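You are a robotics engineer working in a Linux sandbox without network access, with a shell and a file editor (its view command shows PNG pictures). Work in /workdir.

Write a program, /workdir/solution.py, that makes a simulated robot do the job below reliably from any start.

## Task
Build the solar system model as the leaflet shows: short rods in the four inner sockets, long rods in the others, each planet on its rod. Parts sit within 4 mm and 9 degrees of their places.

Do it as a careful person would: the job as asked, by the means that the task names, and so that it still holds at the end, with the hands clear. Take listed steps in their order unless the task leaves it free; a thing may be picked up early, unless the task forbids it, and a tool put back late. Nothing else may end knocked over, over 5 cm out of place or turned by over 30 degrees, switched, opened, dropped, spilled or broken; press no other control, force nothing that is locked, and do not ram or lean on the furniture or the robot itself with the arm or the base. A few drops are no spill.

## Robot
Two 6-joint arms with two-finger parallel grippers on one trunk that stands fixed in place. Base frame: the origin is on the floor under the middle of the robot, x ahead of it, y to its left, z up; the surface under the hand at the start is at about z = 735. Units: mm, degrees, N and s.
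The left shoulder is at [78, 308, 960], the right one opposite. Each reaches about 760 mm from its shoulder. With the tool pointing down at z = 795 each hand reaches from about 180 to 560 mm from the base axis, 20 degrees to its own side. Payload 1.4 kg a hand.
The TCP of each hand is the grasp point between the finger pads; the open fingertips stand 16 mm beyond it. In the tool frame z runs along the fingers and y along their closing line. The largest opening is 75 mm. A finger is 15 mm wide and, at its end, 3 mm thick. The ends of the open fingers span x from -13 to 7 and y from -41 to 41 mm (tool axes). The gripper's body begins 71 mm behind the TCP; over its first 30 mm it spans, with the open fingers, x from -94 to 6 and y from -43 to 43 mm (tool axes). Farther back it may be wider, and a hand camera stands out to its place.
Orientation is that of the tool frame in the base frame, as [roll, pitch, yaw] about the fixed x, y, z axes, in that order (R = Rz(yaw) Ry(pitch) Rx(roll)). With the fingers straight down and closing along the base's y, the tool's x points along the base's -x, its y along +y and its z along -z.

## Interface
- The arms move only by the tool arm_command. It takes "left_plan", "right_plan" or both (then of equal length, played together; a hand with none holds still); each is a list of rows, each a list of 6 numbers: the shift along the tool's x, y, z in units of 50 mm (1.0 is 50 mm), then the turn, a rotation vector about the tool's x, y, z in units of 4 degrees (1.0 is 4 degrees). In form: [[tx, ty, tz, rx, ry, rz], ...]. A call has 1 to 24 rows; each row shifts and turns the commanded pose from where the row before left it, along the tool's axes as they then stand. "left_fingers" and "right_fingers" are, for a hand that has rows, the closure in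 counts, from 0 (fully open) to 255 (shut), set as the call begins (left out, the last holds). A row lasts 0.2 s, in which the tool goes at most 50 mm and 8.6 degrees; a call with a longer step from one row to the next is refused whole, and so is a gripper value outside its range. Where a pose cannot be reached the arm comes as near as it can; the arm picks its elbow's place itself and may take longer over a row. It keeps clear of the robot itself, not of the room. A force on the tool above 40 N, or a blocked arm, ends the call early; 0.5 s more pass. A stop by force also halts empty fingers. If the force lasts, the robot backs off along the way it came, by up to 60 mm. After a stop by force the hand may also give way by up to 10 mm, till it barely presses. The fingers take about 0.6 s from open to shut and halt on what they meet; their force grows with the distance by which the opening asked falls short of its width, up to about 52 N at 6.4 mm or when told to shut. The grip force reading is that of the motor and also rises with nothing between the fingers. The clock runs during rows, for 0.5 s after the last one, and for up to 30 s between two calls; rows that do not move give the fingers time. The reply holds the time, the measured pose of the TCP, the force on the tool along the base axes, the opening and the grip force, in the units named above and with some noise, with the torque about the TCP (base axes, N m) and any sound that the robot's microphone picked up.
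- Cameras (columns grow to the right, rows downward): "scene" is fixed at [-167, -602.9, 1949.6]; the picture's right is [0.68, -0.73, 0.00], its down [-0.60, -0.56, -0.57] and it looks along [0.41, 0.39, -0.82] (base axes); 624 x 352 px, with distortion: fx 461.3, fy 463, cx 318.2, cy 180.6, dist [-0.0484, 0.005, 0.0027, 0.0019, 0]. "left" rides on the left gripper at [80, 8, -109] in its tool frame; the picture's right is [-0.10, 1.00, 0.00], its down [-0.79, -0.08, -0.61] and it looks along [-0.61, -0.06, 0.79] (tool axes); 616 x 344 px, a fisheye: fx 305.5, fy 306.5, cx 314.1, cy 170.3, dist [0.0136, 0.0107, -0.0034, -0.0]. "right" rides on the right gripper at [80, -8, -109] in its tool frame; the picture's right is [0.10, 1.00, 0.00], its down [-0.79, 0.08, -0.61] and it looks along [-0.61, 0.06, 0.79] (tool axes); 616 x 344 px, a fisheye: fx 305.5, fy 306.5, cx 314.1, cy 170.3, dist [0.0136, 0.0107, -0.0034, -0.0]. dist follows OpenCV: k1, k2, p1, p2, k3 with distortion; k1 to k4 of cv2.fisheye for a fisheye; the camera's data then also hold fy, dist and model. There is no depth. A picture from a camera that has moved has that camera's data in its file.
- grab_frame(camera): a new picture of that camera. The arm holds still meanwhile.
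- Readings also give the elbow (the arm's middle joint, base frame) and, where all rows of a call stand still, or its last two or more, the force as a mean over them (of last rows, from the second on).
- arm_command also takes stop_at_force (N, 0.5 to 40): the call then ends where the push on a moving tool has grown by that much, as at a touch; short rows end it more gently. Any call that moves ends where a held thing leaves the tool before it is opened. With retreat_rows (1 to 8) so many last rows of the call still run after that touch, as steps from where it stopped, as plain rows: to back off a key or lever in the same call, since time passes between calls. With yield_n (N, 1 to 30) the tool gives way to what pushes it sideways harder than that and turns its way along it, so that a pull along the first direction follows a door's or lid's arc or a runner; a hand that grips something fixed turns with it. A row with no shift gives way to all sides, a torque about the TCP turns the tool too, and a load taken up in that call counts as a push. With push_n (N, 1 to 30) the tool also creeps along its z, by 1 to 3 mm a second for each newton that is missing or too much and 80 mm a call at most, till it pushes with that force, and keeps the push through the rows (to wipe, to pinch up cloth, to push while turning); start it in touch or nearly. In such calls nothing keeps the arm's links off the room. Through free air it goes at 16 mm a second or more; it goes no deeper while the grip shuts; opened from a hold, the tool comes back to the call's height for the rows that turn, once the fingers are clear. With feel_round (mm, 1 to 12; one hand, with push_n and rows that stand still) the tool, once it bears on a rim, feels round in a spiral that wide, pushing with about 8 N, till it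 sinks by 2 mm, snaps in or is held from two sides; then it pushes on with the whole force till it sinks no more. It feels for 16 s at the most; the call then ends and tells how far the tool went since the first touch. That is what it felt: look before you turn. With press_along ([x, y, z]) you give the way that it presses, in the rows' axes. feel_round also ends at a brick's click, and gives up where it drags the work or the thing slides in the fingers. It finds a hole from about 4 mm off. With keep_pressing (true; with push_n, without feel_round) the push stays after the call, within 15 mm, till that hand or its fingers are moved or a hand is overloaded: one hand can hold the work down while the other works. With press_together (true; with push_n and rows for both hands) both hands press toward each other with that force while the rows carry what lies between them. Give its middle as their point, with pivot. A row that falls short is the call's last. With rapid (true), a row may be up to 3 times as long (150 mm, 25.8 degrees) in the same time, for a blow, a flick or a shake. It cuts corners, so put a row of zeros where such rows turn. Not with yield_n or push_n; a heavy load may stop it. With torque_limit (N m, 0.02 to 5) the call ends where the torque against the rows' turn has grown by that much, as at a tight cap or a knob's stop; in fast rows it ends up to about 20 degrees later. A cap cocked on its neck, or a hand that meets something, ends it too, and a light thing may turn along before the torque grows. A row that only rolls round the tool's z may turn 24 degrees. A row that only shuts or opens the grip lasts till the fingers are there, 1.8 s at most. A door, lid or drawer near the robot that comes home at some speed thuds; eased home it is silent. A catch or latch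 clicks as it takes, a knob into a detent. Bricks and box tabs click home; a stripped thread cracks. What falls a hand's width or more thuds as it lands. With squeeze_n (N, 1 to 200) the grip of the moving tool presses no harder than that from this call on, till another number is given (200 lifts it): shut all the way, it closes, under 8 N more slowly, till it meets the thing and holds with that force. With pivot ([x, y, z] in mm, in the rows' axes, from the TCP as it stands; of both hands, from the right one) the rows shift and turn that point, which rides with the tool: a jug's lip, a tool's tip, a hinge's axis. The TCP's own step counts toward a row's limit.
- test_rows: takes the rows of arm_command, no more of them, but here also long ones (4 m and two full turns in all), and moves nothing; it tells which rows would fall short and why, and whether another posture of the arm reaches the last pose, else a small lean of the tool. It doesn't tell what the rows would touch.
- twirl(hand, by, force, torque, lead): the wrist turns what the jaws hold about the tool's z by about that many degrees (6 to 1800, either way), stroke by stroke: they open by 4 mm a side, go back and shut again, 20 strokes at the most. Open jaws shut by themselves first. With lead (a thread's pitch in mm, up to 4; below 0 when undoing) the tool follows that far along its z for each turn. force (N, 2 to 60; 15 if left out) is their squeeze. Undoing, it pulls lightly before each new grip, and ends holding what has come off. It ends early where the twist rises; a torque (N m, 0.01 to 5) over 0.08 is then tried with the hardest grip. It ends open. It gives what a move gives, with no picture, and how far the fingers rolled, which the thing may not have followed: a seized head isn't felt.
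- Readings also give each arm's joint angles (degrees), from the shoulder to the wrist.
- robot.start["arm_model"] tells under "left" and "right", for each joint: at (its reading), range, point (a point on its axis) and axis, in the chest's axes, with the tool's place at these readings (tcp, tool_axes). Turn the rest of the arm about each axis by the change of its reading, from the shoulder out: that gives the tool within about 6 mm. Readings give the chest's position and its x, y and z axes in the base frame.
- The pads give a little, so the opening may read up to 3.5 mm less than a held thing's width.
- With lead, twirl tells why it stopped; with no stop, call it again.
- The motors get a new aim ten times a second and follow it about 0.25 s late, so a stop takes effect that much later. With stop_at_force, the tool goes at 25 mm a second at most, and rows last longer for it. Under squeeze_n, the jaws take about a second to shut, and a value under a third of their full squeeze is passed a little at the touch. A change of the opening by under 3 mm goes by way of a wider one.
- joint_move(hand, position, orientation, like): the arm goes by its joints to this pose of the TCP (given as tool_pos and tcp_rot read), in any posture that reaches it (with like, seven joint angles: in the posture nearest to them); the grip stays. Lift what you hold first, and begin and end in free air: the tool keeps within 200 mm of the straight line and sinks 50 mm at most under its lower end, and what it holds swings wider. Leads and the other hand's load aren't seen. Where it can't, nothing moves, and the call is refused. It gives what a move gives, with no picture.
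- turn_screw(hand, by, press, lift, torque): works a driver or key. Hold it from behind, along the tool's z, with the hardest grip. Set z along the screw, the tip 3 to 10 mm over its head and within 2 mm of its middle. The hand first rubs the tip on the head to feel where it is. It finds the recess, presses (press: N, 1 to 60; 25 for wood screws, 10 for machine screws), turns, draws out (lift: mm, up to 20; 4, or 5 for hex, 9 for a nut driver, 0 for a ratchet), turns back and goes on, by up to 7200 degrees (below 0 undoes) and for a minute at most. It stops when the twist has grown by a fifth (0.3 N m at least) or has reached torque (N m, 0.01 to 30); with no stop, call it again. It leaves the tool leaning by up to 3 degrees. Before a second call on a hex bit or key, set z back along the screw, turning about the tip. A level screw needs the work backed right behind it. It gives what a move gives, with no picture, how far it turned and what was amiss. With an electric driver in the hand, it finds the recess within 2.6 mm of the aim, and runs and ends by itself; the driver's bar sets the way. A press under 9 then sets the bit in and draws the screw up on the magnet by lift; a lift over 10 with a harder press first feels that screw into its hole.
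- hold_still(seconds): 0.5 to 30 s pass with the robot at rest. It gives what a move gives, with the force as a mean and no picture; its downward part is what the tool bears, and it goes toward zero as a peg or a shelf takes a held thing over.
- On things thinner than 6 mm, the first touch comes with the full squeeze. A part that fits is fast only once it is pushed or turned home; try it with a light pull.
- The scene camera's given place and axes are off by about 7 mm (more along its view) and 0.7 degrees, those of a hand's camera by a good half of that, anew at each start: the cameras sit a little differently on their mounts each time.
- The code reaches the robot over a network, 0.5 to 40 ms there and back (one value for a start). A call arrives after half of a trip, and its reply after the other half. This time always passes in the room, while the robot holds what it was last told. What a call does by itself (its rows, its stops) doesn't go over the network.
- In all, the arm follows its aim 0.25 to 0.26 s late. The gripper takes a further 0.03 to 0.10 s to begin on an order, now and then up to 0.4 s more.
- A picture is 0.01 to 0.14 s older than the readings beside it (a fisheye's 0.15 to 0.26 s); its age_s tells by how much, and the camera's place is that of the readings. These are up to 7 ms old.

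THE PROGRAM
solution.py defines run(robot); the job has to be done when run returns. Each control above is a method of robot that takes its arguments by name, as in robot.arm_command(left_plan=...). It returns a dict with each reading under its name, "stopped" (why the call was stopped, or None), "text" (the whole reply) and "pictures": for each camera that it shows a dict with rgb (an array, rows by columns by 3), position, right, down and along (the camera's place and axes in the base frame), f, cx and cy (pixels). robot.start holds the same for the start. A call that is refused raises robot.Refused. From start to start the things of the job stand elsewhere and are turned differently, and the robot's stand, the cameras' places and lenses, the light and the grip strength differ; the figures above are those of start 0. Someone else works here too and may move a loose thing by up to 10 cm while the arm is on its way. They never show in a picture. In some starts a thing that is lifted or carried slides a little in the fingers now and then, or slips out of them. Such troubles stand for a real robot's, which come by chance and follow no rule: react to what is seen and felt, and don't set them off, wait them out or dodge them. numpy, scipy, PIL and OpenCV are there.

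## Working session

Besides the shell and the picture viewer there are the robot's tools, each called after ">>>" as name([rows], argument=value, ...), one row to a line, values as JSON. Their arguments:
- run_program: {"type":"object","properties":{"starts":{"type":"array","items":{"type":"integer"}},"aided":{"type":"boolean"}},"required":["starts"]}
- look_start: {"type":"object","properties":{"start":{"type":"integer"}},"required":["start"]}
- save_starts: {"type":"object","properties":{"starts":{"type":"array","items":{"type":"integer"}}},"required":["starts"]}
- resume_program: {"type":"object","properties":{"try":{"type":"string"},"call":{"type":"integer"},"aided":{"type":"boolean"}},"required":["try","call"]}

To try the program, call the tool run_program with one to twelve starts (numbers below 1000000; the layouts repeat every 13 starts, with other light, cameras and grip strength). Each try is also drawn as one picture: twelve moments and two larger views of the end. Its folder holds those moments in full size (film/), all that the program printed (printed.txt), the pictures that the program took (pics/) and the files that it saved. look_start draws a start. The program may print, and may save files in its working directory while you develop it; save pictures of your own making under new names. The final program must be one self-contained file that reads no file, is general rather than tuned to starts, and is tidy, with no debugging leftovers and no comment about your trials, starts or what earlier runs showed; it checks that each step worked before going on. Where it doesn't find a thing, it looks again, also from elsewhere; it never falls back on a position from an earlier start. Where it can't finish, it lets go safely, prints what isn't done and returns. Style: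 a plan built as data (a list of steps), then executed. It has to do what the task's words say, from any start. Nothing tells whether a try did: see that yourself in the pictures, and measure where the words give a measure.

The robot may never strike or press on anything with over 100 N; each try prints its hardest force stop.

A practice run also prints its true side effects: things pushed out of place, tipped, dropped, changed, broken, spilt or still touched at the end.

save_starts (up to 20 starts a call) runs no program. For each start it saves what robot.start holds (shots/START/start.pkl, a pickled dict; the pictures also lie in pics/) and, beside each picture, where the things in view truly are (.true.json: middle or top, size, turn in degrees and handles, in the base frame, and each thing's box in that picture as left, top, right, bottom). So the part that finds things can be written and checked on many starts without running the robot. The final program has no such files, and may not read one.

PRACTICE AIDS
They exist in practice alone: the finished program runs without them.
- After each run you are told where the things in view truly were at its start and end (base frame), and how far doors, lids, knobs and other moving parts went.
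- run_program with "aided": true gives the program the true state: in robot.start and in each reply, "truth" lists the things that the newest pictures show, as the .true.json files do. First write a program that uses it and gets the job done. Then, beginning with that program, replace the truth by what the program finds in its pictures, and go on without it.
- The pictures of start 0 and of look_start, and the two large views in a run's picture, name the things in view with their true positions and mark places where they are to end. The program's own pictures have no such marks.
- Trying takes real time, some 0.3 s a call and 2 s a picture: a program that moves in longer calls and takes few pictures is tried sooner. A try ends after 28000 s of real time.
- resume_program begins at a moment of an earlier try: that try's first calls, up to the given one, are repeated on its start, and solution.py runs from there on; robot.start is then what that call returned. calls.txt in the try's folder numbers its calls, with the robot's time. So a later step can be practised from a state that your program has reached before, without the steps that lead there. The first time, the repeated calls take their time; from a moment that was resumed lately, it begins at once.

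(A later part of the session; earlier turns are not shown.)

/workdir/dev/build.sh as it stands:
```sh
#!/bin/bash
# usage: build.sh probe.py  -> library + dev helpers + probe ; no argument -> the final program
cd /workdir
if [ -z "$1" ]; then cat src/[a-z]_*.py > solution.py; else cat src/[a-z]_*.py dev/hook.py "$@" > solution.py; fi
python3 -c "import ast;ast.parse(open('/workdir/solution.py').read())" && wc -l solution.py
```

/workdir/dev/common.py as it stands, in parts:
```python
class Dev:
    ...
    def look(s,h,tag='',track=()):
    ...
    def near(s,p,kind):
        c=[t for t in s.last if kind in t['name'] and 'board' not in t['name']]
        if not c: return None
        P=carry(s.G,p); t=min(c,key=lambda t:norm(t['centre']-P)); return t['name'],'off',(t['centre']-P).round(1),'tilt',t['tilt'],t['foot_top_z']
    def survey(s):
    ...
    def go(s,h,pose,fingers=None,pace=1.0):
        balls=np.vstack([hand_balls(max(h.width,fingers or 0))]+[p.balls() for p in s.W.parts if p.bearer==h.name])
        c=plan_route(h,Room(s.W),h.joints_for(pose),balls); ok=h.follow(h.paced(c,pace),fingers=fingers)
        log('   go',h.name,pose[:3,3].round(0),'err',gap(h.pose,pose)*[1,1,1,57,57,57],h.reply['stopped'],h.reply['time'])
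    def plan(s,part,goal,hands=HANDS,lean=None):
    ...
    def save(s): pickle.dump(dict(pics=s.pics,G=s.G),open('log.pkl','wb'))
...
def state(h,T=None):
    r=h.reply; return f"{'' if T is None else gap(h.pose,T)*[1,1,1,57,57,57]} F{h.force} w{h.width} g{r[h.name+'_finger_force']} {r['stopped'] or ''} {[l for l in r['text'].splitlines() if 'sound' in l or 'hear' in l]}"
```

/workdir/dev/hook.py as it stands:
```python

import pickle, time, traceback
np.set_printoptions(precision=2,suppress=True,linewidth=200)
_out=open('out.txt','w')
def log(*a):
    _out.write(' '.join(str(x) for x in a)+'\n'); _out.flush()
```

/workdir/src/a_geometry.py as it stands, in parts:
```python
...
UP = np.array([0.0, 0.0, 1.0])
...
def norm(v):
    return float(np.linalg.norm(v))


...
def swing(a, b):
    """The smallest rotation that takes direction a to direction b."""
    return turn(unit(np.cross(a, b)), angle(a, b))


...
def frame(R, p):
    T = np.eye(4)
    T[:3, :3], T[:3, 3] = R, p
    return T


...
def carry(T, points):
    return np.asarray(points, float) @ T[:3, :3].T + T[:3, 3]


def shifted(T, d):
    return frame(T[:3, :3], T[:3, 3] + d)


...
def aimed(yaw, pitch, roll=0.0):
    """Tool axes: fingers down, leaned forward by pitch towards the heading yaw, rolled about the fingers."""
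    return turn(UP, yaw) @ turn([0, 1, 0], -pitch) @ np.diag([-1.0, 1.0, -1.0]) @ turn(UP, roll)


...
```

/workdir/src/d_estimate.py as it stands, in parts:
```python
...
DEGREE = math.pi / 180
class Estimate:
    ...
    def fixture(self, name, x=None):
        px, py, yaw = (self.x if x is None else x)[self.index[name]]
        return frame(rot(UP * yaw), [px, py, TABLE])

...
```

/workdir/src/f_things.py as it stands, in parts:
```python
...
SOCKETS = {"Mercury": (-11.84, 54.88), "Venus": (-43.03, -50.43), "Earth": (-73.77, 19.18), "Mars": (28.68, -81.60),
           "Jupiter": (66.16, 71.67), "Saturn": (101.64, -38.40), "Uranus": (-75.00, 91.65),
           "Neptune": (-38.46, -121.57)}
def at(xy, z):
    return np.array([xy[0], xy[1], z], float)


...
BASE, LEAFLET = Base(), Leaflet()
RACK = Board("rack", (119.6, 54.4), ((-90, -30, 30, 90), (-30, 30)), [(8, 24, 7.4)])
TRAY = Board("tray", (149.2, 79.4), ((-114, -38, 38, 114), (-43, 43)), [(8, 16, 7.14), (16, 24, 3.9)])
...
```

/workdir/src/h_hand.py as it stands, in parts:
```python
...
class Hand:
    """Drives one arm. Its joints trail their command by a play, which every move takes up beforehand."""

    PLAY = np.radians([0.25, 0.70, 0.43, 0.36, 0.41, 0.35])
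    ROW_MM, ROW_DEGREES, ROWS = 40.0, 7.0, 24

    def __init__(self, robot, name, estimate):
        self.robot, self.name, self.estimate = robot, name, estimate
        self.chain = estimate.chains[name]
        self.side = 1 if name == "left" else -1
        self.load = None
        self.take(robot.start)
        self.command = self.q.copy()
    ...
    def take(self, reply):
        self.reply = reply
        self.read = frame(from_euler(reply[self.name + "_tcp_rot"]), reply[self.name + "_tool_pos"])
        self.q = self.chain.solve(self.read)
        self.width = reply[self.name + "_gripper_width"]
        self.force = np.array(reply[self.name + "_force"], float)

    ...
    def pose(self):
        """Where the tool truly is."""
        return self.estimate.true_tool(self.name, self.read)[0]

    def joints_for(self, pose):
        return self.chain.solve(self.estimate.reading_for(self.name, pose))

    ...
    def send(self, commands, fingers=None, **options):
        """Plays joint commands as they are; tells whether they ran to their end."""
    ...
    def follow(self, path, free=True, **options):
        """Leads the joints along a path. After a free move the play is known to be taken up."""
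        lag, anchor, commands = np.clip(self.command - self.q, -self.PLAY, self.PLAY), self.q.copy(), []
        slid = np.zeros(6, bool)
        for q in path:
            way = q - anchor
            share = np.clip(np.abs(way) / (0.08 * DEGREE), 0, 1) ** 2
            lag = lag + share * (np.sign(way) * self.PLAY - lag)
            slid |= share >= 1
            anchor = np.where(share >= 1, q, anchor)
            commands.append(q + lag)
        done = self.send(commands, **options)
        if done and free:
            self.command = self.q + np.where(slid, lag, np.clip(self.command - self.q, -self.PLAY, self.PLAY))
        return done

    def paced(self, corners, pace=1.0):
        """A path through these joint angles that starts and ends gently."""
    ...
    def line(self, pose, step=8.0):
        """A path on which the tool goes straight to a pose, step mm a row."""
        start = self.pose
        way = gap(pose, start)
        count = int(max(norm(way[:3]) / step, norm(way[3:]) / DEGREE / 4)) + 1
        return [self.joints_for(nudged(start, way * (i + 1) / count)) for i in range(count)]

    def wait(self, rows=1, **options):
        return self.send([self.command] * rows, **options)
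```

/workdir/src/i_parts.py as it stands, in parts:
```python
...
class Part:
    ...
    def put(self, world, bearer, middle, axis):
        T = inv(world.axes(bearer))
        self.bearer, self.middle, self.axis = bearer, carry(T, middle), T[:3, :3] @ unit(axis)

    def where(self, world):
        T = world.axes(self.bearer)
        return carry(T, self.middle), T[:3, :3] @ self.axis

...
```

```bash
cd /workdir; python3 - <<'E'
s=open('src/h_hand.py').read()
s=s.replace("        done = self.send(commands, **options)\n        if done and free:","        done = self.send(commands + commands[-1:] * self.SETTLE, **options)\n        if done and free:")
s=s.replace("ROW_MM, ROW_DEGREES, ROWS = 40.0, 7.0, 24","ROW_MM, ROW_DEGREES, ROWS, SETTLE = 40.0, 7.0, 24, 2")
open('src/h_hand.py','w').write(s)
E
cat > dev/p7.py <<'E'
def run(robot):
  D=Dev(robot)
  try:
    D.survey(); W,E=D.W,D.E
    def raw(kind,p):
        c=[t for t in D.last if kind in t['name'] and 'board' not in t['name']]
        if not c: return None
        t=min(c,key=lambda t:norm(t['centre']-carry(D.G,p))); return t['name'],t['centre'],t['tilt'],t['foot_top_z']
    def feel(h,P,w,n):
        t0=h.reply['time']; a=h.pose[:3,:3].T@-UP
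        h.take(robot.arm_command(**{h.name+'_plan':[[0.]*6]*2},push_n=n,feel_round=w,press_along=[float(x) for x in a]))
        log('feel',round(h.reply['time']-t0,1),state(h,P(0)),[l for l in h.reply['text'].splitlines() if not l.startswith(('left','right','chest','time'))])
        h.command=h.q.copy(); h.wait(2); log('still',state(h,P(0)))
    def do(part,name,lean,off,hands,goal,kind,touch,mode):
        c,h,mid,R1,R2=D.plan(part,goal(),hands,lean); log('==',part.name,name,lean,off,c,h.name); isrod=kind=='rod'
        T=lambda:frame(R1,part.where(W)[0]-R1@mid); fx=[RACK if isrod else TRAY]
        D.go(h,shifted(T(),-45*R1[:,2]),fingers=min(75,part.width+16)); D.look(h,'standoff',fx+[BASE])
        h.follow(h.line(T())); log('at',state(h,T())); D.look(h,'at',fx); log('at',state(h,T()),D.near(part.where(W)[0],kind))
        h.wait(3,fingers=0); log('shut',state(h,T())); D.look(h,'shut'); log(D.near(part.where(W)[0],kind))
        part.put(W,h.name,*part.where(W)); part.middle[1]=0; log('hold',part.middle,part.axis)
        h.follow(h.line(shifted(h.pose,UP*28),5)); log('lift',state(h)); D.look(h,'lifted',fx); log(D.near(part.where(W)[0],kind))
        R2=swing(R2@part.axis,UP)@R2
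        P=lambda z:frame(R2,goal()-R2@part.middle+[*off,z])
        D.go(h,P(touch+25)); D.look(h,'hover',[BASE]); log(state(h,P(touch+25)),raw(kind,part.where(W)[0]))
        h.follow(h.line(P(touch+4))); log(state(h,P(0))); h.wait(1); log(state(h,P(0))); D.look(h,'hover2',[BASE]); log(state(h,P(0)),raw(kind,part.where(W)[0]),raw('rod',goal()-UP*30))
        if mode: feel(h,P,*mode)
        else:
          for z in range(int(touch)+1,-9,-3):
            h.follow([h.joints_for(P(z))],free=False); log(z,state(h,P(0)))
        D.look(h,'in',[BASE]); log(state(h,P(0)),raw(kind,goal()),raw('rod',goal()-UP*30))
        h.wait(2,fingers=min(75,part.width+10)); log('open',state(h,P(0)))
        part.put(W,'base',goal(),UP)
        h.follow(h.line(shifted(h.pose,-45*R2[:,2]))); D.look(h,'after',[BASE]); log(raw(kind,goal()),raw('rod',goal()-UP*30),'goal',carry(D.G,goal()))
        return h
    for k,name,lean,off in ((0,'Earth',0,(0,0)),(1,'Venus',30,(1.5,0)),(2,'Mercury',15,(0,2)),(4,'Uranus',15,(-2,-2)),(5,'Jupiter',45,(2.5,0)),(6,'Saturn',30,(0,0))):
        rod=D.rods[k]; do(rod,name,lean,off,['left'],lambda:carry(E.fixture('base'),at(SOCKETS[name],18+rod.drop)),'rod',16,(4,10))
    D.raw('left',(290,470,1020),0,5)
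    for name,kind,L,mode in (('Earth','blue and green',60,None),('Mercury','grey',60,(4,10)),('Venus','cream',60,(4,10)),('Uranus','teal',95,(4,10)),('Saturn','ringed',95,(4,10)),('Jupiter','striped',95,(4,10))):
        p=D.planets[name]; do(p,name,None,(0,0),['right'],lambda:carry(E.fixture('base'),at(SOCKETS[name],18+L-8+p.drop)),kind,8,mode)
  except Exception: log(traceback.format_exc())
  D.save()
E
dev/build.sh dev/common.py dev/p7.py
```

```text
1306 solution.py
```

>>> run_program(starts=[5], aided=true)

```text
start 5: the program ran to its end; ended at 477 s after 250 calls; force stops 1, the hardest at 40 N; side effects: none; picture: runs/012_start5/film.png
truly, at the start (base frame, mm): solar system base middle [374.0, -17.0, 766.0], turned -91.0 degrees; short rod middle [301.0, 242.0, 773.0], turned -91.0 degrees; small grey planet middle [282.0, -437.0, 746.0], turned 73.0 degrees; short rod middle [301.0, 182.0, 773.0], turned -91.0 degrees; cream planet middle [415.0, -252.0, 758.0], turned -170.0 degrees; short rod middle [361.0, 242.0, 773.0], turned -91.0 degrees; blue and green planet middle [251.0, -348.0, 758.0], turned -19.0 degrees; short rod middle [361.0, 182.0, 773.0], turned -91.0 degrees; red planet middle [230.0, -257.0, 748.0], turned 143.0 degrees; long rod middle [421.0, 241.0, 790.0], turned -91.0 degrees; striped orange planet middle [509.0, -277.0, 776.0], turned -90.0 degrees; long rod middle [421.0, 181.0, 790.0], turned -91.0 degrees; ringed yellow planet middle [494.0, -445.0, 754.0], turned 169.0 degrees; long rod middle [481.0, 240.0, 790.0], turned -91.0 degrees; teal planet middle [337.0, -258.0, 761.0], turned 6.0 degrees; long rod middle [481.0, 180.0, 790.0], turned -91.0 degrees
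truly, at the end (base frame, mm): solar system base middle [374.0, -17.0, 766.0], turned -91.0 degrees; short rod middle [332.0, -68.0, 783.0], turned -89.0 degrees; small grey planet middle [361.0, 37.0, 813.0], turned 128.0 degrees; short rod middle [276.0, 33.0, 757.0], turned -155.0 degrees; cream planet middle [428.0, -218.0, 750.0], turned -175.0 degrees; short rod middle [360.0, 241.0, 773.0], turned -91.0 degrees; blue and green planet middle [324.0, -14.0, 768.0], turned 95.0 degrees; short rod middle [361.0, 37.0, 783.0], turned -122.0 degrees; red planet middle [230.0, -257.0, 748.0], turned 143.0 degrees; long rod middle [434.0, 37.0, 757.0], turned 38.0 degrees; striped orange planet middle [521.0, 127.0, 759.0], turned -43.0 degrees; long rod middle [325.0, 120.0, 739.0], turned -83.0 degrees; ringed yellow planet middle [484.0, -27.0, 773.0], turned -110.0 degrees; teal planet middle [337.0, 141.0, 753.0], turned -132.0 degrees; long rod middle [590.0, -124.0, 739.0], turned 150.0 degrees; dark blue planet middle [541.0, -366.0, 760.0], turned 127.0 degrees
```

```bash
cd /workdir; grep -v "   look\|   go" runs/012_start5/out.txt | sed 's/ \[\]//; s/array//; s/  */ /g'
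```

```text
== short rod Earth 0 (0, 0) 0.20627572379964895 left
at [-1.92 -0.21 1.07 0.2 0.41 -0.3 ] F[-0.4 0.3 0.6] w24.0 g0.2 
at [-2.3 0.4 0.99 0.18 0.45 -0.14] F[-0.4 0.3 0.6] w24.0 g0.2 ('short rod', 'off', ([-0.7, -0.5, 0. ]), 'tilt', 0, [743.0, 803.0])
shut [-1.88 0.69 0.96 0.21 0.42 0.07] F[0.2 0.8 2.9] w6.9 g52.1 
('short rod', 'off', ([-0.7, -0.5, 0. ]), 'tilt', 0, [743.0, 803.0])
hold [-3.49 0. 18.67] [ 0.01 0. -1. ]
lift F[-0.4 0. -2.3] w6.9 g51.9 
('short rod', 'off', ([-1.3, -0.4, 0.3]), 'tilt', 0, [771.0, 831.0])
[-1.41 -0.41 -0.96 -0.15 -0.24 0.04] F[-2.8 3.7 -0.3] w6.9 g52.1 ('short rod', [299.0, 0.0, 823.0], 0, [793.0, 853.0])
[ 1.89 -1.51 20.83 -0.27 -0.02 -0.15] F[-0.3 0. 0.1] w6.9 g52.5 
[ 1.89 -1.51 20.83 -0.27 -0.02 -0.15] F[ 0.3 -0.4 1.3] w6.9 g51.7 
[ 0.26 -2.62 20.83 -0.2 0.01 -0.31] F[ 0.3 -0.4 1.3] w6.9 g51.7 ('short rod', [300.0, -2.0, 804.0], 0, [774.0, 834.0]) ('short rod', [300.0, -2.0, 804.0], 0, [774.0, 834.0])
feel 17.7 [ 0.17 -2.51 15.56 -0.47 0.23 -0.59] F[ 3.6 -1.1 10.9] w6.9 g52.7 ['the left tool went since the first touch: [0.3, 0.0, -0.1]']
still [ 0.17 -2.51 15.56 -0.47 0.23 -0.59] F[ 2.6 -2. 10.6] w6.9 g52.0 
[ 0.21 -2.5 15.93 -0.45 0.22 -0.55] F[ 2.6 -2. 10.6] w6.9 g52.0 ('short rod', [300.0, -2.0, 799.0], 0, [769.0, 829.0]) ('short rod', [300.0, -2.0, 799.0], 0, [769.0, 829.0])
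open [ 0.89 -2.92 -1.07 -0.11 0.31 -0.85] F[ 0.5 -0.6 1.4] w17.9 g0.1 
('short rod', [285.0, 22.0, 766.0], 109, [752.0, 781.0]) ('short rod', [285.0, 22.0, 766.0], 109, [752.0, 781.0]) goal [300.52 0.6 783. ]
== short rod Venus 30 (1.5, 0) 0.5000877813460689 left
at [-2.5 1.83 -1.79 0.02 0.65 -0.21] F[0.1 1.8 2.5] w23.9 g0.0 
at [-2.94 2.36 -0.85 -0.02 0.62 -0.17] F[0.1 1.8 2.5] w23.9 g0.0 ('short rod', 'off', ([-1.9, -0.6, 0. ]), 'tilt', 0, [743.0, 803.0])
shut [-1.33 2.77 -1.66 0.17 0.19 0.3 ] F[0.5 1.2 0.5] w6.7 g52.1 
('short rod', 'off', ([-1.9, -0.6, 0. ]), 'tilt', 0, [743.0, 803.0])
hold [ 1.88 0. 16.7 ] [-0.5 -0. -0.87]
lift F[ 0.6 0.1 -2.7] w6.7 g52.2 
('short rod', 'off', ([-2.1, -1.6, -0.2]), 'tilt', 1, [773.0, 833.0])
[ 1.17 -4.32 0.5 -0.19 0.04 0.18] F[ 0.7 -1. 1.6] w6.7 g51.6 ('short rod', [335.0, -73.0, 824.0], 0, [794.0, 854.0])
[ 0.11 2.34 19.02 0.46 0.1 -0. ] F[-0.1 0.5 0.8] w6.7 g52.2 
[ 0.12 2.45 18.92 0.46 0.1 -0. ] F[ 0. -0.2 1.5] w6.7 g52.6 
[-1.93 1.05 19.25 0.41 0.17 -0.21] F[ 0. -0.2 1.5] w6.7 g52.6 ('short rod', [332.0, -67.0, 802.0], 0, [772.0, 832.0]) ('short rod', [332.0, -67.0, 802.0], 0, [772.0, 832.0])
feel 18.7 [-1.14 0.46 -0.75 0.08 0.04 -0.73] F[-1.2 2.3 9.6] w6.7 g52.2 ['the left tool went since the first touch: [0.3, -0.2, -0.1]']
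still [-1.14 0.46 -0.75 0.08 0.04 -0.73] F[-2. 2.3 9.8] w6.7 g52.3 
[-1.44 0.31 -0.11 0.01 0.05 -0.76] F[-2. 2.3 9.8] w6.7 g52.3 ('short rod', [332.0, -68.0, 783.0], 1, [753.0, 813.0]) ('short rod', [332.0, -68.0, 783.0], 1, [753.0, 813.0])
open [ -0.74 2.19 -10.67 -0.1 -0.1 -0.58] F[ 0.3 -0.7 1.2] w17.7 g0.1 
('short rod', [332.0, -68.0, 783.0], 0, [753.0, 813.0]) ('short rod', [332.0, -68.0, 783.0], 0, [753.0, 813.0]) goal [332.49 -68.44 783. ]
== short rod Mercury 15 (0, 2) 0.2885496875002572 left
at [-2.75 1.57 -2.33 0.05 0.03 -0.12] F[-0.1 -0.3 0.9] w23.6 g0.0 
at [-2.71 1.7 -1.86 0.09 -0.06 -0.15] F[-0.1 -0.3 0.9] w23.6 g0.0 ('short rod', 'off', ([-1. , -0.5, 0. ]), 'tilt', 0, [743.0, 803.0])
shut [-2.96 1.75 -2.83 -0.21 0.21 -0.12] F[ 0.4 -0.4 3.1] w6.9 g51.4 
('short rod', 'off', ([-1. , -0.5, 0. ]), 'tilt', 1, [743.0, 803.0])
hold [-1.82 0. 15.89] [-0.26 -0. -0.97]
lift F[ 0. -0.4 -1.6] w6.9 g51.8 
('short rod', 'off', ([-1.9, -0.1, -0.2]), 'tilt', 0, [771.0, 831.0])
[0.02 0.02 0.03 0.03 0.05 0.65] F[-3.1 2.5 -0.3] w6.9 g52.1 ('short rod', [361.0, 39.0, 824.0], 0, [794.0, 854.0])
[ 0.33 0.57 21.37 0.05 -0.14 -0.12] F[ 0.7 -0.1 1.6] w6.9 g51.9 
[ 0.33 0.57 21.27 0.05 -0.14 -0.12] F[ 0.7 -0.1 0.9] w6.9 g52.5 
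[-0.3 -0.2 21.13 0.02 -0.1 -0.17] F[ 0.7 -0.1 0.9] w6.9 g52.5 ('short rod', [361.0, 39.0, 804.0], 0, [774.0, 834.0]) ('short rod', [361.0, 39.0, 804.0], 0, [774.0, 834.0])
feel 18.7 [ 0.39 0.05 -0.43 -0.14 -1.15 -1.17] F[ 0.5 -0.6 10.8] w6.9 g51.8 ['the left tool went since the first touch: [-0.2, -0.4, -0.1]']
still [ 0.39 0.05 -0.43 -0.14 -1.15 -1.17] F[ 0.1 0. 10.5] w6.9 g52.0 
[-0.97 -1.4 -0.35 -0.18 -1.2 -1.36] F[ 0.1 0. 10.5] w6.9 g52.0 ('short rod', [360.0, 37.0, 783.0], 1, [753.0, 813.0]) ('short rod', [360.0, 37.0, 783.0], 1, [753.0, 813.0])
open [ -4.1 0.59 -13.17 -0.04 -0.45 -1.51] F[-0.1 -0.7 1.6] w17.9 g0.4 
('short rod', [361.0, 37.0, 783.0], 0, [753.0, 813.0]) ('short rod', [361.0, 37.0, 783.0], 0, [753.0, 813.0]) goal [361.93 37.43 783. ]
== long rod Uranus 15 (-2, -2) 0.000411322389025875 left
at [-1.45 -0.7 -2.18 -0.33 0.72 0.11] F[-0.3 0.6 0.7] w23.9 g0.0 
at [-1.87 -1.38 -1.76 -0.47 0.7 0.17] F[-0.3 0.6 0.7] w23.9 g0.0 ('long rod', 'off', ([-1.8, 0.2, -0.5]), 'tilt', 0, [743.0, 838.0])
shut [-1.41 -0.22 -2.13 -0.38 0.73 0.2 ] F[ 0.5 -0.1 1.9] w6.7 g52.0 
('long rod', 'off', ([-2.8, -1.8, -0.5]), 'tilt', 0, [743.0, 838.0])
hold [ 4.56 0. 32.81] [-0.25 -0.01 -0.97]
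lift F[ 0. 0.6 -2.2] w6.7 g51.7 
('long rod', 'off', ([-2.7, -1.3, 0. ]), 'tilt', 1, [771.0, 866.0])
[-1.03 -1.21 2.06 -0.5 0.28 -0.09] F[ 3.4 -1.1 0.4] w6.7 g51.8 ('long rod', [294.0, 69.0, 843.0], 1, [796.0, 891.0])
[-0.58 0.8 19.33 0.15 0.13 -0.02] F[0.3 0.1 2.4] w6.7 g51.9 
[-0.58 0.8 19.29 0.21 0.2 -0.02] F[1.2 0.3 1.7] w6.7 g51.8 
[-1.4 -0.51 19.67 0.14 0.25 -0.14] F[1.2 0.3 1.7] w6.7 g51.8 ('long rod', [294.0, 70.0, 820.0], 1, [772.0, 867.0]) ('long rod', [294.0, 70.0, 820.0], 1, [772.0, 867.0])
feel 17.5 [-1.59 0.51 16.02 -0.69 -1.22 -0.33] F[ 2.3 -1.1 10.2] w6.7 g52.5 ['the left tool went since the first touch: [-0.1, -0.1, -0.2]']
still [-1.59 0.61 15.92 -0.68 -1.22 -0.33] F[ 1.7 -1. 9.7] w6.7 g51.3 
[-1.94 -0.27 16.21 -0.73 -1.17 -0.29] F[ 1.7 -1. 9.7] w6.7 g51.3 ('long rod', [294.0, 70.0, 816.0], 1, [769.0, 864.0]) ('long rod', [294.0, 70.0, 816.0], 1, [769.0, 864.0])
open [-5.95 4.9 6.59 0.24 -0.11 -0.29] F[0.5 0.4 1.4] w17.7 g0.1 
('short rod', [285.0, 22.0, 766.0], 109, [752.0, 780.0]) ('short rod', [285.0, 22.0, 766.0], 109, [752.0, 780.0]) goal [298.2 73.09 800.5 ]
== long rod Jupiter 45 (2.5, 0) 0.0006269680604702487 left
at [-1.97 0.64 -0.98 0.11 0.41 0.18] F[-2.3 0.3 1.3] w23.6 g0.1 
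at [-1.36 0.38 -0.87 -0.08 0.29 0.23] F[-2.3 0.3 1.3] w23.6 g0.1 ('long rod', 'off', ([-3.6, -1.5, -0.5]), 'tilt', 0, [743.0, 838.0])
shut [-0.47 0.72 -1.13 0.09 0.17 0.38] F[-3.6 -0.1 0.5] w6.8 g52.2 
('long rod', 'off', ([-2.6, -1.5, 0.5]), 'tilt', 0, [743.0, 838.0])
hold [18.9 0. 27. ] [-0.7 0. -0.71]
lift F[-0.7 0.4 -2.5] w6.8 g52.4 
('long rod', 'off', ([-2.8, -2. , 0. ]), 'tilt', 1, [773.0, 868.0])
[ 0.01 2.23 -0.67 0.38 0.42 0.01] F[-3. 2.3 0.2] w6.8 g52.2 ('long rod', [441.0, 58.0, 841.0], 1, [793.0, 888.0])
[ 0.53 -1.66 19.69 0.05 -0.02 -0.03] F[1.6 0.7 1.1] w6.8 g52.2 
[ 0.44 -1.66 19.7 0.05 -0.02 -0.12] F[-0.1 0.4 1.2] w6.8 g52.1 
[-0.09 -2.01 20.27 0.02 0.05 -0.18] F[-0.1 0.4 1.2] w6.8 g52.1 ('long rod', [441.0, 53.0, 821.0], 0, [773.0, 868.0]) ('long rod', [441.0, 53.0, 821.0], 0, [773.0, 868.0])
feel 19.5 [ 4.78 -4.04 -5.03 -6.48 -12.46 0.62] F[0.1 1.2 7.5] w6.8 g51.3 ['the left tool went since the first touch: [-0.7, -1.0, -1.4]']
still [ 7.88 -7.42 -0.24 -7.5 -13.59 0.68] F[ 1.3 -0.3 0. ] w6.8 g52.0 stopped in row 2 (left hand): the arm was blocked; the commanded pose is now the measured one
[ 7.14 -9.64 1.46 -7.68 -13.7 0.61] F[ 1.3 -0.3 0. ] w6.8 g52.0 stopped in row 2 (left hand): the arm was blocked; the commanded pose is now the measured one ('long rod', [450.0, 45.0, 803.0], 7, [755.0, 850.0]) ('long rod', [450.0, 45.0, 803.0], 7, [755.0, 850.0])
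open [ 4.69 -7.36 -3.45 -6.95 -12.61 0.69] F[ 0.5 -0.4 0.1] w17.8 g0.1 
('long rod', [434.0, 37.0, 757.0], 90, [752.0, 762.0]) ('long rod', [434.0, 37.0, 757.0], 90, [752.0, 762.0]) goal [439.83 55.46 800.5 ]
== long rod Saturn 30 (0, 0) 0.0013659798938936228 left
at [-4.46 0.98 -3.91 0.18 0.36 0.17] F[-2.6 0.3 0.9] w23.8 g0.1 
at [-4.09 2.43 -3.8 0.13 0.47 0.31] F[-2.6 0.3 0.9] w23.8 g0.1 ('long rod', 'off', ([-2.6, -1.3, -0.5]), 'tilt', 0, [743.0, 838.0])
shut [-3.47 2.96 -4.11 0.21 0.36 0.4 ] F[-3.9 1.3 0.9] w6.7 g52.0 
('long rod', 'off', ([-2.6, -0.3, 0.5]), 'tilt', 0, [743.0, 838.0])
hold [ 7.65 0. 30.62] [-0.49 0. -0.87]
lift F[ 0.1 0.7 -3.2] w6.7 g52.0 
('long rod', 'off', ([-3.1, -0.4, -0.6]), 'tilt', 0, [770.0, 865.0])
[-2.58 0.75 0.73 0.25 -0.05 -0.16] F[-4.7 4.6 -0.9] w6.7 g52.1 ('long rod', [473.0, -52.0, 842.0], 0, [795.0, 890.0])
[ 1.71 0.25 21.33 0.01 0.05 0.29] F[ 0.5 -0.1 1.7] w6.7 g52.1 
[ 1.71 0.25 21.23 0.01 0.05 0.29] F[ 0.9 -1.1 1. ] w6.7 g51.5 
[-0.03 -1.36 21.72 -0.02 0.03 0.1 ] F[ 0.9 -1.1 1. ] w6.7 g51.5 ('long rod', [476.0, -55.0, 822.0], 0, [775.0, 870.0]) ('long rod', [476.0, -55.0, 822.0], 0, [775.0, 870.0])
feel 7.2 [ 6.28 -6.59 -0.77 -1.77 -1.79 0.11] F[-0.7 0.5 1.1] w6.7 g51.8 stopped in row 2 (left hand): it sank and bears again, or is held from two sides; the commanded pose is now the measured one ['the left tool went since the first touch: [6.1, -4.7, -16.2]', 'stops so far: 1', 'stopped in row 2 (left hand): it sank and bears again, or is held from two sides; the commanded pose is now the measured one']
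still [ 6.46 -6.58 -0.63 -1.83 -1.86 0.21] F[0.4 0.2 1.2] w6.7 g52.5 
[ 6.27 -6.83 -0.52 -1.82 -1.8 0.14] F[0.4 0.2 1.2] w6.7 g52.5 ('long rod', [483.0, -61.0, 801.0], 2, [753.0, 848.0]) ('long rod', [483.0, -61.0, 801.0], 2, [753.0, 848.0])
open [ 6.6 -6.15 -0.91 -1.84 -1.89 0.24] F[ 2.1 -2.3 0.6] w17.7 g0.0 
('long rod', [482.0, -59.0, 801.0], 5, [753.0, 848.0]) ('long rod', [482.0, -59.0, 801.0], 5, [753.0, 848.0]) goal [477.13 -53.98 800.5 ]
== Earth Earth None (0, 0) 0.6450244973900903 right
at [-2.38 -0.09 0.98 0.41 0.31 0.15] F[ 0.9 -0.6 2.6] w48.4 g0.1 
at [-2.64 0.04 1.14 0.32 0.37 0.22] F[ 0.9 -0.6 2.6] w48.4 g0.1 ('blue and green planet', 'off', ([0., 0., 1.]), 'tilt', 0, [743.0, 773.0])
shut [-2.22 -0.07 0.5 0.44 0.25 0.19] F[ 1.4 -1.4 2.6] w30.2 g52.3 
('blue and green planet', 'off', ([0., 0., 1.]), 'tilt', 0, [743.0, 773.0])
hold [-2.44 0. 5.98] [ 0.14 0. -0.99]
lift F[-1.2 0.1 -1.8] w30.1 g51.5 
('blue and green planet', 'off', ([0.5, 0.3, 1.5]), 'tilt', 0, [771.0, 801.0])
[ 0.35 -1.13 -5.13 -0.73 -0.3 -0.09] F[-2.4 -3.7 -0.6] w30.1 g51.7 ('blue and green planet', [300.0, -1.0, 848.0], 2, [832.0, 864.0])
[ 2.69 0.65 12.22 -0. -0.28 -0.27] F[-0.6 1.2 2. ] w30.1 g51.5 
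[ 2.69 0.55 12.22 -0. -0.28 -0.27] F[0.3 0.8 0.3] w30.1 g51.1 
[ 1.25 1.3 12.56 -0.07 -0.43 -0.15] F[0.3 0.8 0.3] w30.1 g51.1 ('blue and green planet', [301.0, 2.0, 833.0], 1, [817.0, 849.0]) ('short rod', [285.0, 23.0, 766.0], 109, [752.0, 780.0])
9 [-0.54 -0.79 7.81 -0.1 0.14 0.1 ] F[-0.5 -0.9 1.7] w30.1 g52.3 
6 [-0.04 -0.01 6.64 -0.01 -0.03 0.01] F[0.6 0.3 1.8] w30.1 g52.2 
3 [-0.32 -0.1 3.54 -0.01 -0.04 0.01] F[-0.6 1.1 1.6] w30.1 g52.0 
0 [-0.7 -0.48 1.68 -0.06 0.05 0.01] F[0.3 0.8 1.7] w30.1 g51.3 
-3 [-0.6 -0.38 -1.15 -0.01 -0.04 0.01] F[ 0.1 -0.4 1. ] w30.1 g52.3 
-6 [-1.16 -0.84 -5.52 -0.06 0.05 0.01] F[-0.1 0.3 1.5] w30.1 g51.6 
[-1.02 -1.26 -5.27 -0.05 -0.06 0. ] F[-0.1 0.3 1.5] w30.1 g51.6 ('blue and green planet', [299.0, -1.0, 815.0], 2, [800.0, 831.0]) ('short rod', [285.0, 23.0, 766.0], 109, [752.0, 780.0])
open [-1.43 -1.27 -5.54 -0.12 0.04 0.01] F[ 0.1 -0.9 0.6] w42.1 g0.0 
('blue and green planet', [325.0, -14.0, 768.0], 154, [746.0, 790.0]) ('short rod', [276.0, 33.0, 757.0], 90, [752.0, 762.0]) goal [300.65 0.43 819. ]
== Mercury Mercury None (0, 0) 0.7608201051572676 right
at [-0.6 3.28 -0.13 0.24 0.32 -0.29] F[-0.7 -1.1 1.7] w39.9 g0.1 
at [-0.41 2.64 -0.52 0.31 0.27 -0.38] F[-0.7 -1.1 1.7] w39.9 g0.1 ('small grey planet', 'off', ([0., 0., 1.]), 'tilt', 0, [735.0, 757.0])
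shut [-0.6 2.63 -0.62 0.39 0.27 -0.43] F[-0.8 -0.6 2.8] w22.4 g51.7 
('small grey planet', 'off', ([2., 2., 1.]), 'tilt', 0, [735.0, 757.0])
hold [-0.79 0. 8.97] [ 0.01 0. -1. ]
lift F[-0.4 -1. -1.7] w22.4 g51.7 
('small grey planet', 'off', ([0.6, 0.3, 1.1]), 'tilt', 1, [762.0, 784.0])
[-3.65 0.37 3.64 -0.03 0.2 0.29] F[-3.9 -4.2 -0.5] w22.4 g51.9 ('small grey planet', [357.0, 38.0, 853.0], 0, [842.0, 864.0])
[ 3.89 -1.42 12.59 -0.41 -0.35 -0.17] F[-0.1 0.5 0.5] w22.4 g52.0 
[ 3.9 -1.53 12.51 -0.5 -0.39 -0.17] F[0.2 0.8 0.8] w22.4 g52.0 
[ 2.06 -0.38 13.11 -0.49 -0.4 -0.1 ] F[0.2 0.8 0.8] w22.4 g52.0 ('small grey planet', [362.0, 37.0, 829.0], 1, [818.0, 840.0]) ('short rod', [361.0, 37.0, 783.0], 0, [753.0, 813.0])
feel 19.0 [ 1.87 0.68 -6.07 1.19 0.69 -0.95] F[-2.3 -0.7 9.9] w22.4 g51.3 ['the right tool went since the first touch: [0.5, -0.5, -0.3]', 'stops so far: 1']
still [ 1.87 0.68 -6.07 1.19 0.69 -0.95] F[-1.9 -0.5 9.4] w22.4 g51.5 
[ 2.65 -0.49 -3.99 1.26 0.6 -1. ] F[-1.9 -0.5 9.4] w22.4 g51.5 ('small grey planet', [363.0, 37.0, 812.0], 2, [801.0, 824.0]) ('short rod', [362.0, 37.0, 783.0], 3, [752.0, 813.0])
open [ 7.28 -2.7 -24.51 -0.35 -0.41 -1.15] F[1.6 1.2 1.3] w34.4 g0.1 
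('small grey planet', [361.0, 35.0, 813.0], 6, [801.0, 826.0]) ('short rod', [361.0, 36.0, 783.0], 3, [753.0, 813.0]) goal [362.06 37.13 815. ]
== Venus Venus None (0, 0) 0.5264448407548594 right
at [-1.53 -0.76 -1.18 -0.06 0.31 0.26] F[ 2.7 -0.8 -0.1] w47.4 g0.2 
at [-1.19 -0.3 -0.62 0.04 0.29 0.3 ] F[ 2.7 -0.8 -0.1] w47.4 g0.2 ('cream planet', 'off', ([0., 0., 1.]), 'tilt', 0, [743.0, 772.0])
shut [-1.87 -0.51 -1.62 0.12 0.4 0.19] F[0.7 0.2 1.8] w29.1 g51.3 
('cream planet', 'off', ([0., 0., 1.]), 'tilt', 1, [743.0, 773.0])
hold [-0.49 0. 4.79] [ 0. -0.01 -1. ]
lift F[ 0.2 -0.3 -1.9] w29.1 g51.8 
('cream planet', 'off', ([1.4, 0.7, 0.5]), 'tilt', 2, [770.0, 800.0])
[ 1.34 -0.56 0.31 -0.43 -0.63 -0.26] F[-2.7 -2.2 -0.7] w29.1 g51.7 ('cream planet', [334.0, -67.0, 853.0], 2, [837.0, 868.0])
[ 1.23 0.34 11.61 0.11 0. -0.12] F[0. 0.3 2. ] w29.1 g51.7 
[ 1.23 0.34 11.61 0.11 0. -0.12] F[-0.3 0.7 0.7] w29.1 g51.9 
[ 0.81 1.12 12.11 0.11 -0.19 0.07] F[-0.3 0.7 0.7] w29.1 g51.9 ('cream planet', [334.0, -66.0, 831.0], 2, [816.0, 847.0]) ('short rod', [332.0, -68.0, 783.0], 0, [753.0, 813.0])
feel 17.9 [-0.45 2.62 5.75 -0.04 1. -0.67] F[-4.8 -4.5 9.7] w29.1 g51.3 ['the right tool went since the first touch: [-0.9, 0.5, -0.3]', 'stops so far: 1']
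still [-0.53 3. 5.85 -0.04 0.99 -0.67] F[-2.6 -3.1 8.8] w29.1 g51.5 
[-0.26 1.86 7.62 0.02 0.88 -0.7 ] F[-2.6 -3.1 8.8] w29.1 g51.5 ('cream planet', [333.0, -65.0, 827.0], 2, [812.0, 842.0]) ('short rod', [331.0, -68.0, 783.0], 2, [753.0, 813.0])
open [ 2.1 4.49 -9.73 -0.14 0.95 -0.63] F[0.6 0.4 0.9] w41.1 g0.1 
('cream planet', [428.0, -218.0, 750.0], 132, [726.0, 773.0]) ('short rod', [332.0, -68.0, 783.0], 0, [753.0, 813.0]) goal [332.61 -68.61 818.5 ]
== Uranus Uranus None (0, 0) 0.6224361133894842 right
at [-1.89 -0.32 -0.75 -0.15 0.11 -0.26] F[ 0. -0.3 0.8] w53.1 g0.1 
at [-1.24 -0.61 -0.61 -0.36 0.07 -0.37] F[ 0. -0.3 0.8] w53.1 g0.1 ('teal planet', 'off', ([0. , 0. , 0.5]), 'tilt', 0, [743.0, 779.0])
shut [-2.08 -0.34 -1.49 -0.33 0.29 -0.35] F[ 1.5 -0.3 3.1] w34.6 g52.0 
('teal planet', 'off', ([0. , 0. , 0.5]), 'tilt', 1, [743.0, 779.0])
hold [-3.59 0. 1.19] [-0.13 -0.01 -0.99]
lift F[-0.5 -0.3 -1.7] w34.6 g51.9 
('teal planet', 'off', ([0.1, 1.2, 0.3]), 'tilt', 1, [771.0, 808.0])
[-3.07 0.39 0.33 -0.27 -0.13 0.24] F[-2. -4.5 -1.9] w34.6 g52.4 ('teal planet', [294.0, 74.0, 890.0], 2, [872.0, 909.0])
[ 1.65 -1.48 12.78 0.02 -0.15 0.04] F[0.2 0.8 1.6] w34.6 g51.8 
[ 1.65 -1.48 12.68 0.02 -0.15 0.04] F[0.5 1.2 0.6] w34.6 g51.6 
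[ 0.27 -0.53 12.66 0.02 -0.3 0.18] F[0.5 1.2 0.6] w34.6 g51.6 ('teal planet', [297.0, 73.0, 870.0], 2, [851.0, 888.0]) ('short rod', [276.0, 33.0, 757.0], 90, [752.0, 762.0])
feel 12.7 [ 3.03 6.85 -67.09 -0.04 -0.29 0.21] F[-0.1 -0.8 1. ] w34.6 g52.0 ['stops so far: 1']
still [ 3.03 6.76 -67.19 -0.04 -0.29 0.21] F[0.2 0.5 1.4] w34.6 g52.3 
[ 4.19 5.55 -67.06 0.09 -0.37 0.31] F[0.2 0.5 1.4] w34.6 g52.3 ('teal planet', [301.0, 79.0, 790.0], 2, [772.0, 809.0]) ('short rod', [276.0, 33.0, 757.0], 90, [752.0, 762.0])
open [ 3.86 5.69 -67.44 -0.01 -0.21 0.28] F[ 0.2 -0.1 1.6] w46.6 g0.0 
('teal planet', [337.0, 141.0, 753.0], 131, [722.0, 783.0]) ('short rod', [276.0, 33.0, 757.0], 90, [752.0, 762.0]) goal [298.5 72.95 857.5 ]
== Saturn Saturn None (0, 0) 0.3176163659639583 right
at [-13.7 4.64 10.6 -0.07 1.22 1.23] F[ 0.2 -0.1 2. ] w73.6 g0.0 
at [-13.45 4.7 11.11 -0.11 1.32 1.2 ] F[ 0.2 -0.1 2. ] w73.6 g0.0 ('ringed yellow planet', 'off', ([0. , 0. , 0.5]), 'tilt', 0, [735.0, 774.0])
shut [-14.06 4.45 9.89 -0.07 1.38 0.62] F[-1.3 0.6 1.5] w54.9 g51.6 
('ringed yellow planet', 'off', ([-5. , -5. , 0.5]), 'tilt', 0, [735.0, 774.0])
hold [-11.31 0. 12.93] [-0.12 -0.02 -0.99]
lift F[ 0.1 0.1 -1.6] w54.9 g51.6 
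('ringed yellow planet', 'off', ([ 2.2, -0.2, -0.7]), 'tilt', 1, [756.0, 795.0])
[-0.06 -1.34 2.14 -0.06 -0.35 -0.19] F[-5.1 -2.4 -2.3] w54.8 g51.3 ('ringed yellow planet', [479.0, -53.0, 896.0], 1, [876.0, 916.0])
[ 1.01 0.17 11.89 0.02 -0.04 0.24] F[ 1.7 -0.2 0.8] w54.8 g51.1 
[ 0.91 0.17 11.79 0.02 -0.04 0.24] F[1.6 0.2 0.9] w54.8 g50.9 
[ 0.76 -0.41 12.27 0.01 -0.21 0.24] F[1.6 0.2 0.9] w54.8 g50.9 ('ringed yellow planet', [480.0, -51.0, 874.0], 1, [854.0, 894.0]) ('long rod', [483.0, -59.0, 801.0], 4, [753.0, 848.0])
feel 10.1 [ 4.31 6.18 -66.03 0.42 -0.16 0.66] F[-0.2 -0.9 0.8] w54.7 g50.2 ['the right tool went since the first touch: [-6.2, 0.6, -69.9]', 'stops so far: 2, the hardest at 40 N']
still [ 4.31 6.18 -66.13 0.42 -0.16 0.66] F[ 0.4 -0.6 0.9] w54.7 g50.6 
[ 3.92 6.97 -65.2 0.53 -0.23 0.66] F[ 0.4 -0.6 0.9] w54.7 g50.6 ('ringed yellow planet', [484.0, -44.0, 796.0], 1, [776.0, 816.0]) ('long rod', [497.0, -53.0, 757.0], 90, [751.0, 763.0])
open [ 2.74 6.49 -66.99 0.3 0.12 0.7 ] F[-1.3 -0.3 1.1] w67.7 g0.1 
('ringed yellow planet', [484.0, -27.0, 773.0], 39, [732.0, 814.0]) ('long rod', [434.0, 37.0, 757.0], 90, [752.0, 762.0]) goal [477.14 -54.33 859. ]
== Jupiter Jupiter None (0, 0) 0.011256765883071658 right
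at [-2.3 -1.31 -1.41 -0.08 0.78 -0.26] F[-4.8 1.1 0.4] w65.7 g0.0 
at [-2.17 -0.63 -1.41 -0.21 0.72 -0.35] F[-4.8 1.1 0.4] w65.7 g0.0 ('striped orange planet', 'off', ([ 0. , -0. , 0.5]), 'tilt', 0, [751.0, 800.0])
shut [-0.22 -1.83 -1.46 -0.37 0.33 0.05] F[-2.4 0.9 0.5] w48.1 g52.0 
('striped orange planet', 'off', ([ 0. , -0. , 0.5]), 'tilt', 0, [751.0, 800.0])
hold [-1.88 0. 0.51] [-0.25 -0.01 -0.97]
lift F[ 0.3 0. -1.5] w48.1 g51.9 
('striped orange planet', 'off', ([ 0.3, 1.2, -0.7]), 'tilt', 0, [774.0, 823.0])
[ 0.33 1.12 0.82 0.04 -0.93 0.19] F[-5.7 -5.3 -1.7] w48.1 g52.0 ('striped orange planet', [437.0, 57.0, 898.0], 1, [873.0, 923.0])
[-2.35 -5.02 3.79 -0.94 1.38 -0.24] F[-3.9 -2.9 -1.5] w48.1 g52.1 
[-2.35 -5.02 3.99 -0.94 1.38 -0.24] F[-3.7 -2.7 -1.5] w48.1 g52.0 
[-3.43 -4.21 4.36 -0.91 1.27 -0.12] F[-3.7 -2.7 -1.5] w48.1 g52.0 ('striped orange planet', [434.0, 52.0, 868.0], 2, [843.0, 894.0]) ('long rod', [434.0, 37.0, 757.0], 90, [752.0, 762.0])
feel 12.7 [ 4.45 4.94 -65.36 -0.21 0.62 -0.1 ] F[0.6 0. 0.9] w48.1 g51.1 ['stops so far: 2, the hardest at 40 N']
still [ 4.44 4.84 -65.46 -0.21 0.62 -0.1 ] F[ 0.7 -0.8 0.6] w48.1 g51.7 
[ 4.77 3.76 -64.24 -0.23 0.38 -0.07] F[ 0.7 -0.8 0.6] w48.1 g51.7 ('striped orange planet', [443.0, 60.0, 800.0], 0, [775.0, 824.0]) ('long rod', [434.0, 37.0, 757.0], 90, [752.0, 762.0])
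open [ 3.83 3.44 -66.21 -0.44 0.68 0.03] F[-2.7 -2.8 0.4] w60.1 g0.2 
('striped orange planet', [521.0, 127.0, 759.0], 106, [727.0, 792.0]) ('long rod', [434.0, 37.0, 757.0], 90, [752.0, 762.0]) goal [439.98 55.17 864. ]
```

```bash
cd /workdir; cat > dev/p9.py <<'E'
def run(robot):
  D=Dev(robot); rec=[]
  try:
    for hn,pos,yaw,pitch in (('left',(330,100,860),-20,5),('right',(480,-20,870),25,35)):
        h=D.H[hn]; D.raw('left' if hn=='right' else 'right',(290,-h.side*470,1020),0,5)
        q0=h.joints_for(frame(aimed(yaw,pitch),pos)); h.send(list(h.paced([q0]))+[q0]*3)
        def do(tag,cs,rest=2):
            h.send(list(cs)+[cs[-1]]*rest); rec.append(dict(hand=hn,tag=tag,c=np.array(cs),q=h.q.copy(),read=h.read.copy(),j=h.reply[hn+'_joint angles'],F=h.force))
        sg=np.array([1,1,-1,1,1,1.])*DEGREE
        x=0
        for d,n in ((0.15,10),(-0.15,20),(0.15,20)):
            for i in range(n): x+=d; do('stair',[q0+sg*x])
        for speed in (0.1,0.2,0.4,0.8,1.5):
            for s in (-1,1):
                n=int(round(3/speed)); do(f'ramp{speed}',[q0+sg*(x+s*3*(i+1)/n) for i in range(n)]); x+=s*3
                do('rest',[q0+sg*x],0)
  except Exception: log(traceback.format_exc())
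  pickle.dump(rec,open('rec.pkl','wb'))
E
dev/build.sh dev/common.py dev/p9.py
```

```text
1283 solution.py
```

>>> run_program(starts=[5,21], aided=true)

```text
start 5: the program ran to its end; ended at 212 s after 148 calls; force stops 0; side effects: none; picture: runs/013_start5/film.png
truly, at the start (base frame, mm): solar system base middle [374.0, -17.0, 766.0], turned -91.0 degrees; short rod middle [301.0, 242.0, 773.0], turned -91.0 degrees; small grey planet middle [282.0, -437.0, 746.0], turned 73.0 degrees; short rod middle [301.0, 182.0, 773.0], turned -91.0 degrees; cream planet middle [415.0, -252.0, 758.0], turned -170.0 degrees; short rod middle [361.0, 242.0, 773.0], turned -91.0 degrees; blue and green planet middle [251.0, -348.0, 758.0], turned -19.0 degrees; short rod middle [361.0, 182.0, 773.0], turned -91.0 degrees; red planet middle [230.0, -257.0, 748.0], turned 143.0 degrees; long rod middle [421.0, 241.0, 790.0], turned -91.0 degrees; striped orange planet middle [509.0, -277.0, 776.0], turned -90.0 degrees; long rod middle [421.0, 181.0, 790.0], turned -91.0 degrees; ringed yellow planet middle [494.0, -445.0, 754.0], turned 169.0 degrees; long rod middle [481.0, 240.0, 790.0], turned -91.0 degrees; teal planet middle [337.0, -258.0, 761.0], turned 6.0 degrees; long rod middle [481.0, 180.0, 790.0], turned -91.0 degrees
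truly, at the end (base frame, mm): solar system base middle [374.0, -17.0, 766.0], turned -91.0 degrees; short rod middle [301.0, 242.0, 773.0], turned -91.0 degrees; small grey planet middle [282.0, -437.0, 746.0], turned 73.0 degrees; short rod middle [301.0, 182.0, 773.0], turned -91.0 degrees; cream planet middle [415.0, -252.0, 758.0], turned -170.0 degrees; short rod middle [361.0, 242.0, 773.0], turned -91.0 degrees; blue and green planet middle [251.0, -348.0, 758.0], turned -19.0 degrees; short rod middle [361.0, 182.0, 773.0], turned -91.0 degrees; red planet middle [230.0, -257.0, 748.0], turned 143.0 degrees; long rod middle [421.0, 241.0, 790.0], turned -91.0 degrees; striped orange planet middle [509.0, -277.0, 776.0], turned -90.0 degrees; long rod middle [421.0, 181.0, 790.0], turned -91.0 degrees; ringed yellow planet middle [494.0, -445.0, 754.0], turned 169.0 degrees; long rod middle [481.0, 240.0, 790.0], turned -91.0 degrees; teal planet middle [337.0, -258.0, 761.0], turned 6.0 degrees; long rod middle [481.0, 180.0, 790.0], turned -91.0 degrees

start 21: the program ran to its end; ended at 212 s after 148 calls; force stops 0; side effects: none; picture: runs/013_start21/film.png
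truly, at the start (base frame, mm): solar system base middle [406.0, 79.0, 766.0], turned -93.0 degrees; short rod middle [316.0, 342.0, 773.0], turned -89.0 degrees; small grey planet middle [309.0, -222.0, 754.0], turned 30.0 degrees; short rod middle [317.0, 282.0, 773.0], turned -89.0 degrees; cream planet middle [564.0, -257.0, 750.0], turned 72.0 degrees; short rod middle [376.0, 343.0, 773.0], turned -89.0 degrees; blue and green planet middle [258.0, -270.0, 758.0], turned 107.0 degrees; short rod middle [377.0, 283.0, 773.0], turned -89.0 degrees; red planet middle [232.0, -333.0, 748.0], turned -59.0 degrees; long rod middle [436.0, 344.0, 790.0], turned -89.0 degrees; striped orange planet middle [541.0, -152.0, 768.0], turned -178.0 degrees; long rod middle [437.0, 284.0, 790.0], turned -89.0 degrees; ringed yellow planet middle [542.0, -334.0, 754.0], turned -6.0 degrees; long rod middle [496.0, 346.0, 790.0], turned -89.0 degrees; teal planet middle [250.0, -120.0, 753.0], turned 129.0 degrees; long rod middle [497.0, 286.0, 790.0], turned -89.0 degrees
truly, at the end (base frame, mm): solar system base middle [406.0, 79.0, 766.0], turned -93.0 degrees; short rod middle [316.0, 342.0, 773.0], turned -89.0 degrees; small grey planet middle [309.0, -222.0, 754.0], turned 30.0 degrees; short rod middle [317.0, 282.0, 773.0], turned -89.0 degrees; cream planet middle [564.0, -257.0, 750.0], turned 72.0 degrees; short rod middle [376.0, 343.0, 773.0], turned -89.0 degrees; blue and green planet middle [258.0, -270.0, 758.0], turned 107.0 degrees; short rod middle [377.0, 283.0, 773.0], turned -89.0 degrees; red planet middle [232.0, -333.0, 748.0], turned -59.0 degrees; long rod middle [436.0, 344.0, 790.0], turned -89.0 degrees; striped orange planet middle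 [541.0, -152.0, 768.0], turned -178.0 degrees; long rod middle [437.0, 284.0, 790.0], turned -89.0 degrees; ringed yellow planet middle [542.0, -334.0, 754.0], turned -6.0 degrees; long rod middle [496.0, 346.0, 790.0], turned -89.0 degrees; teal planet middle [250.0, -120.0, 753.0], turned 129.0 degrees; long rod middle [497.0, 286.0, 790.0], turned -89.0 degrees
```

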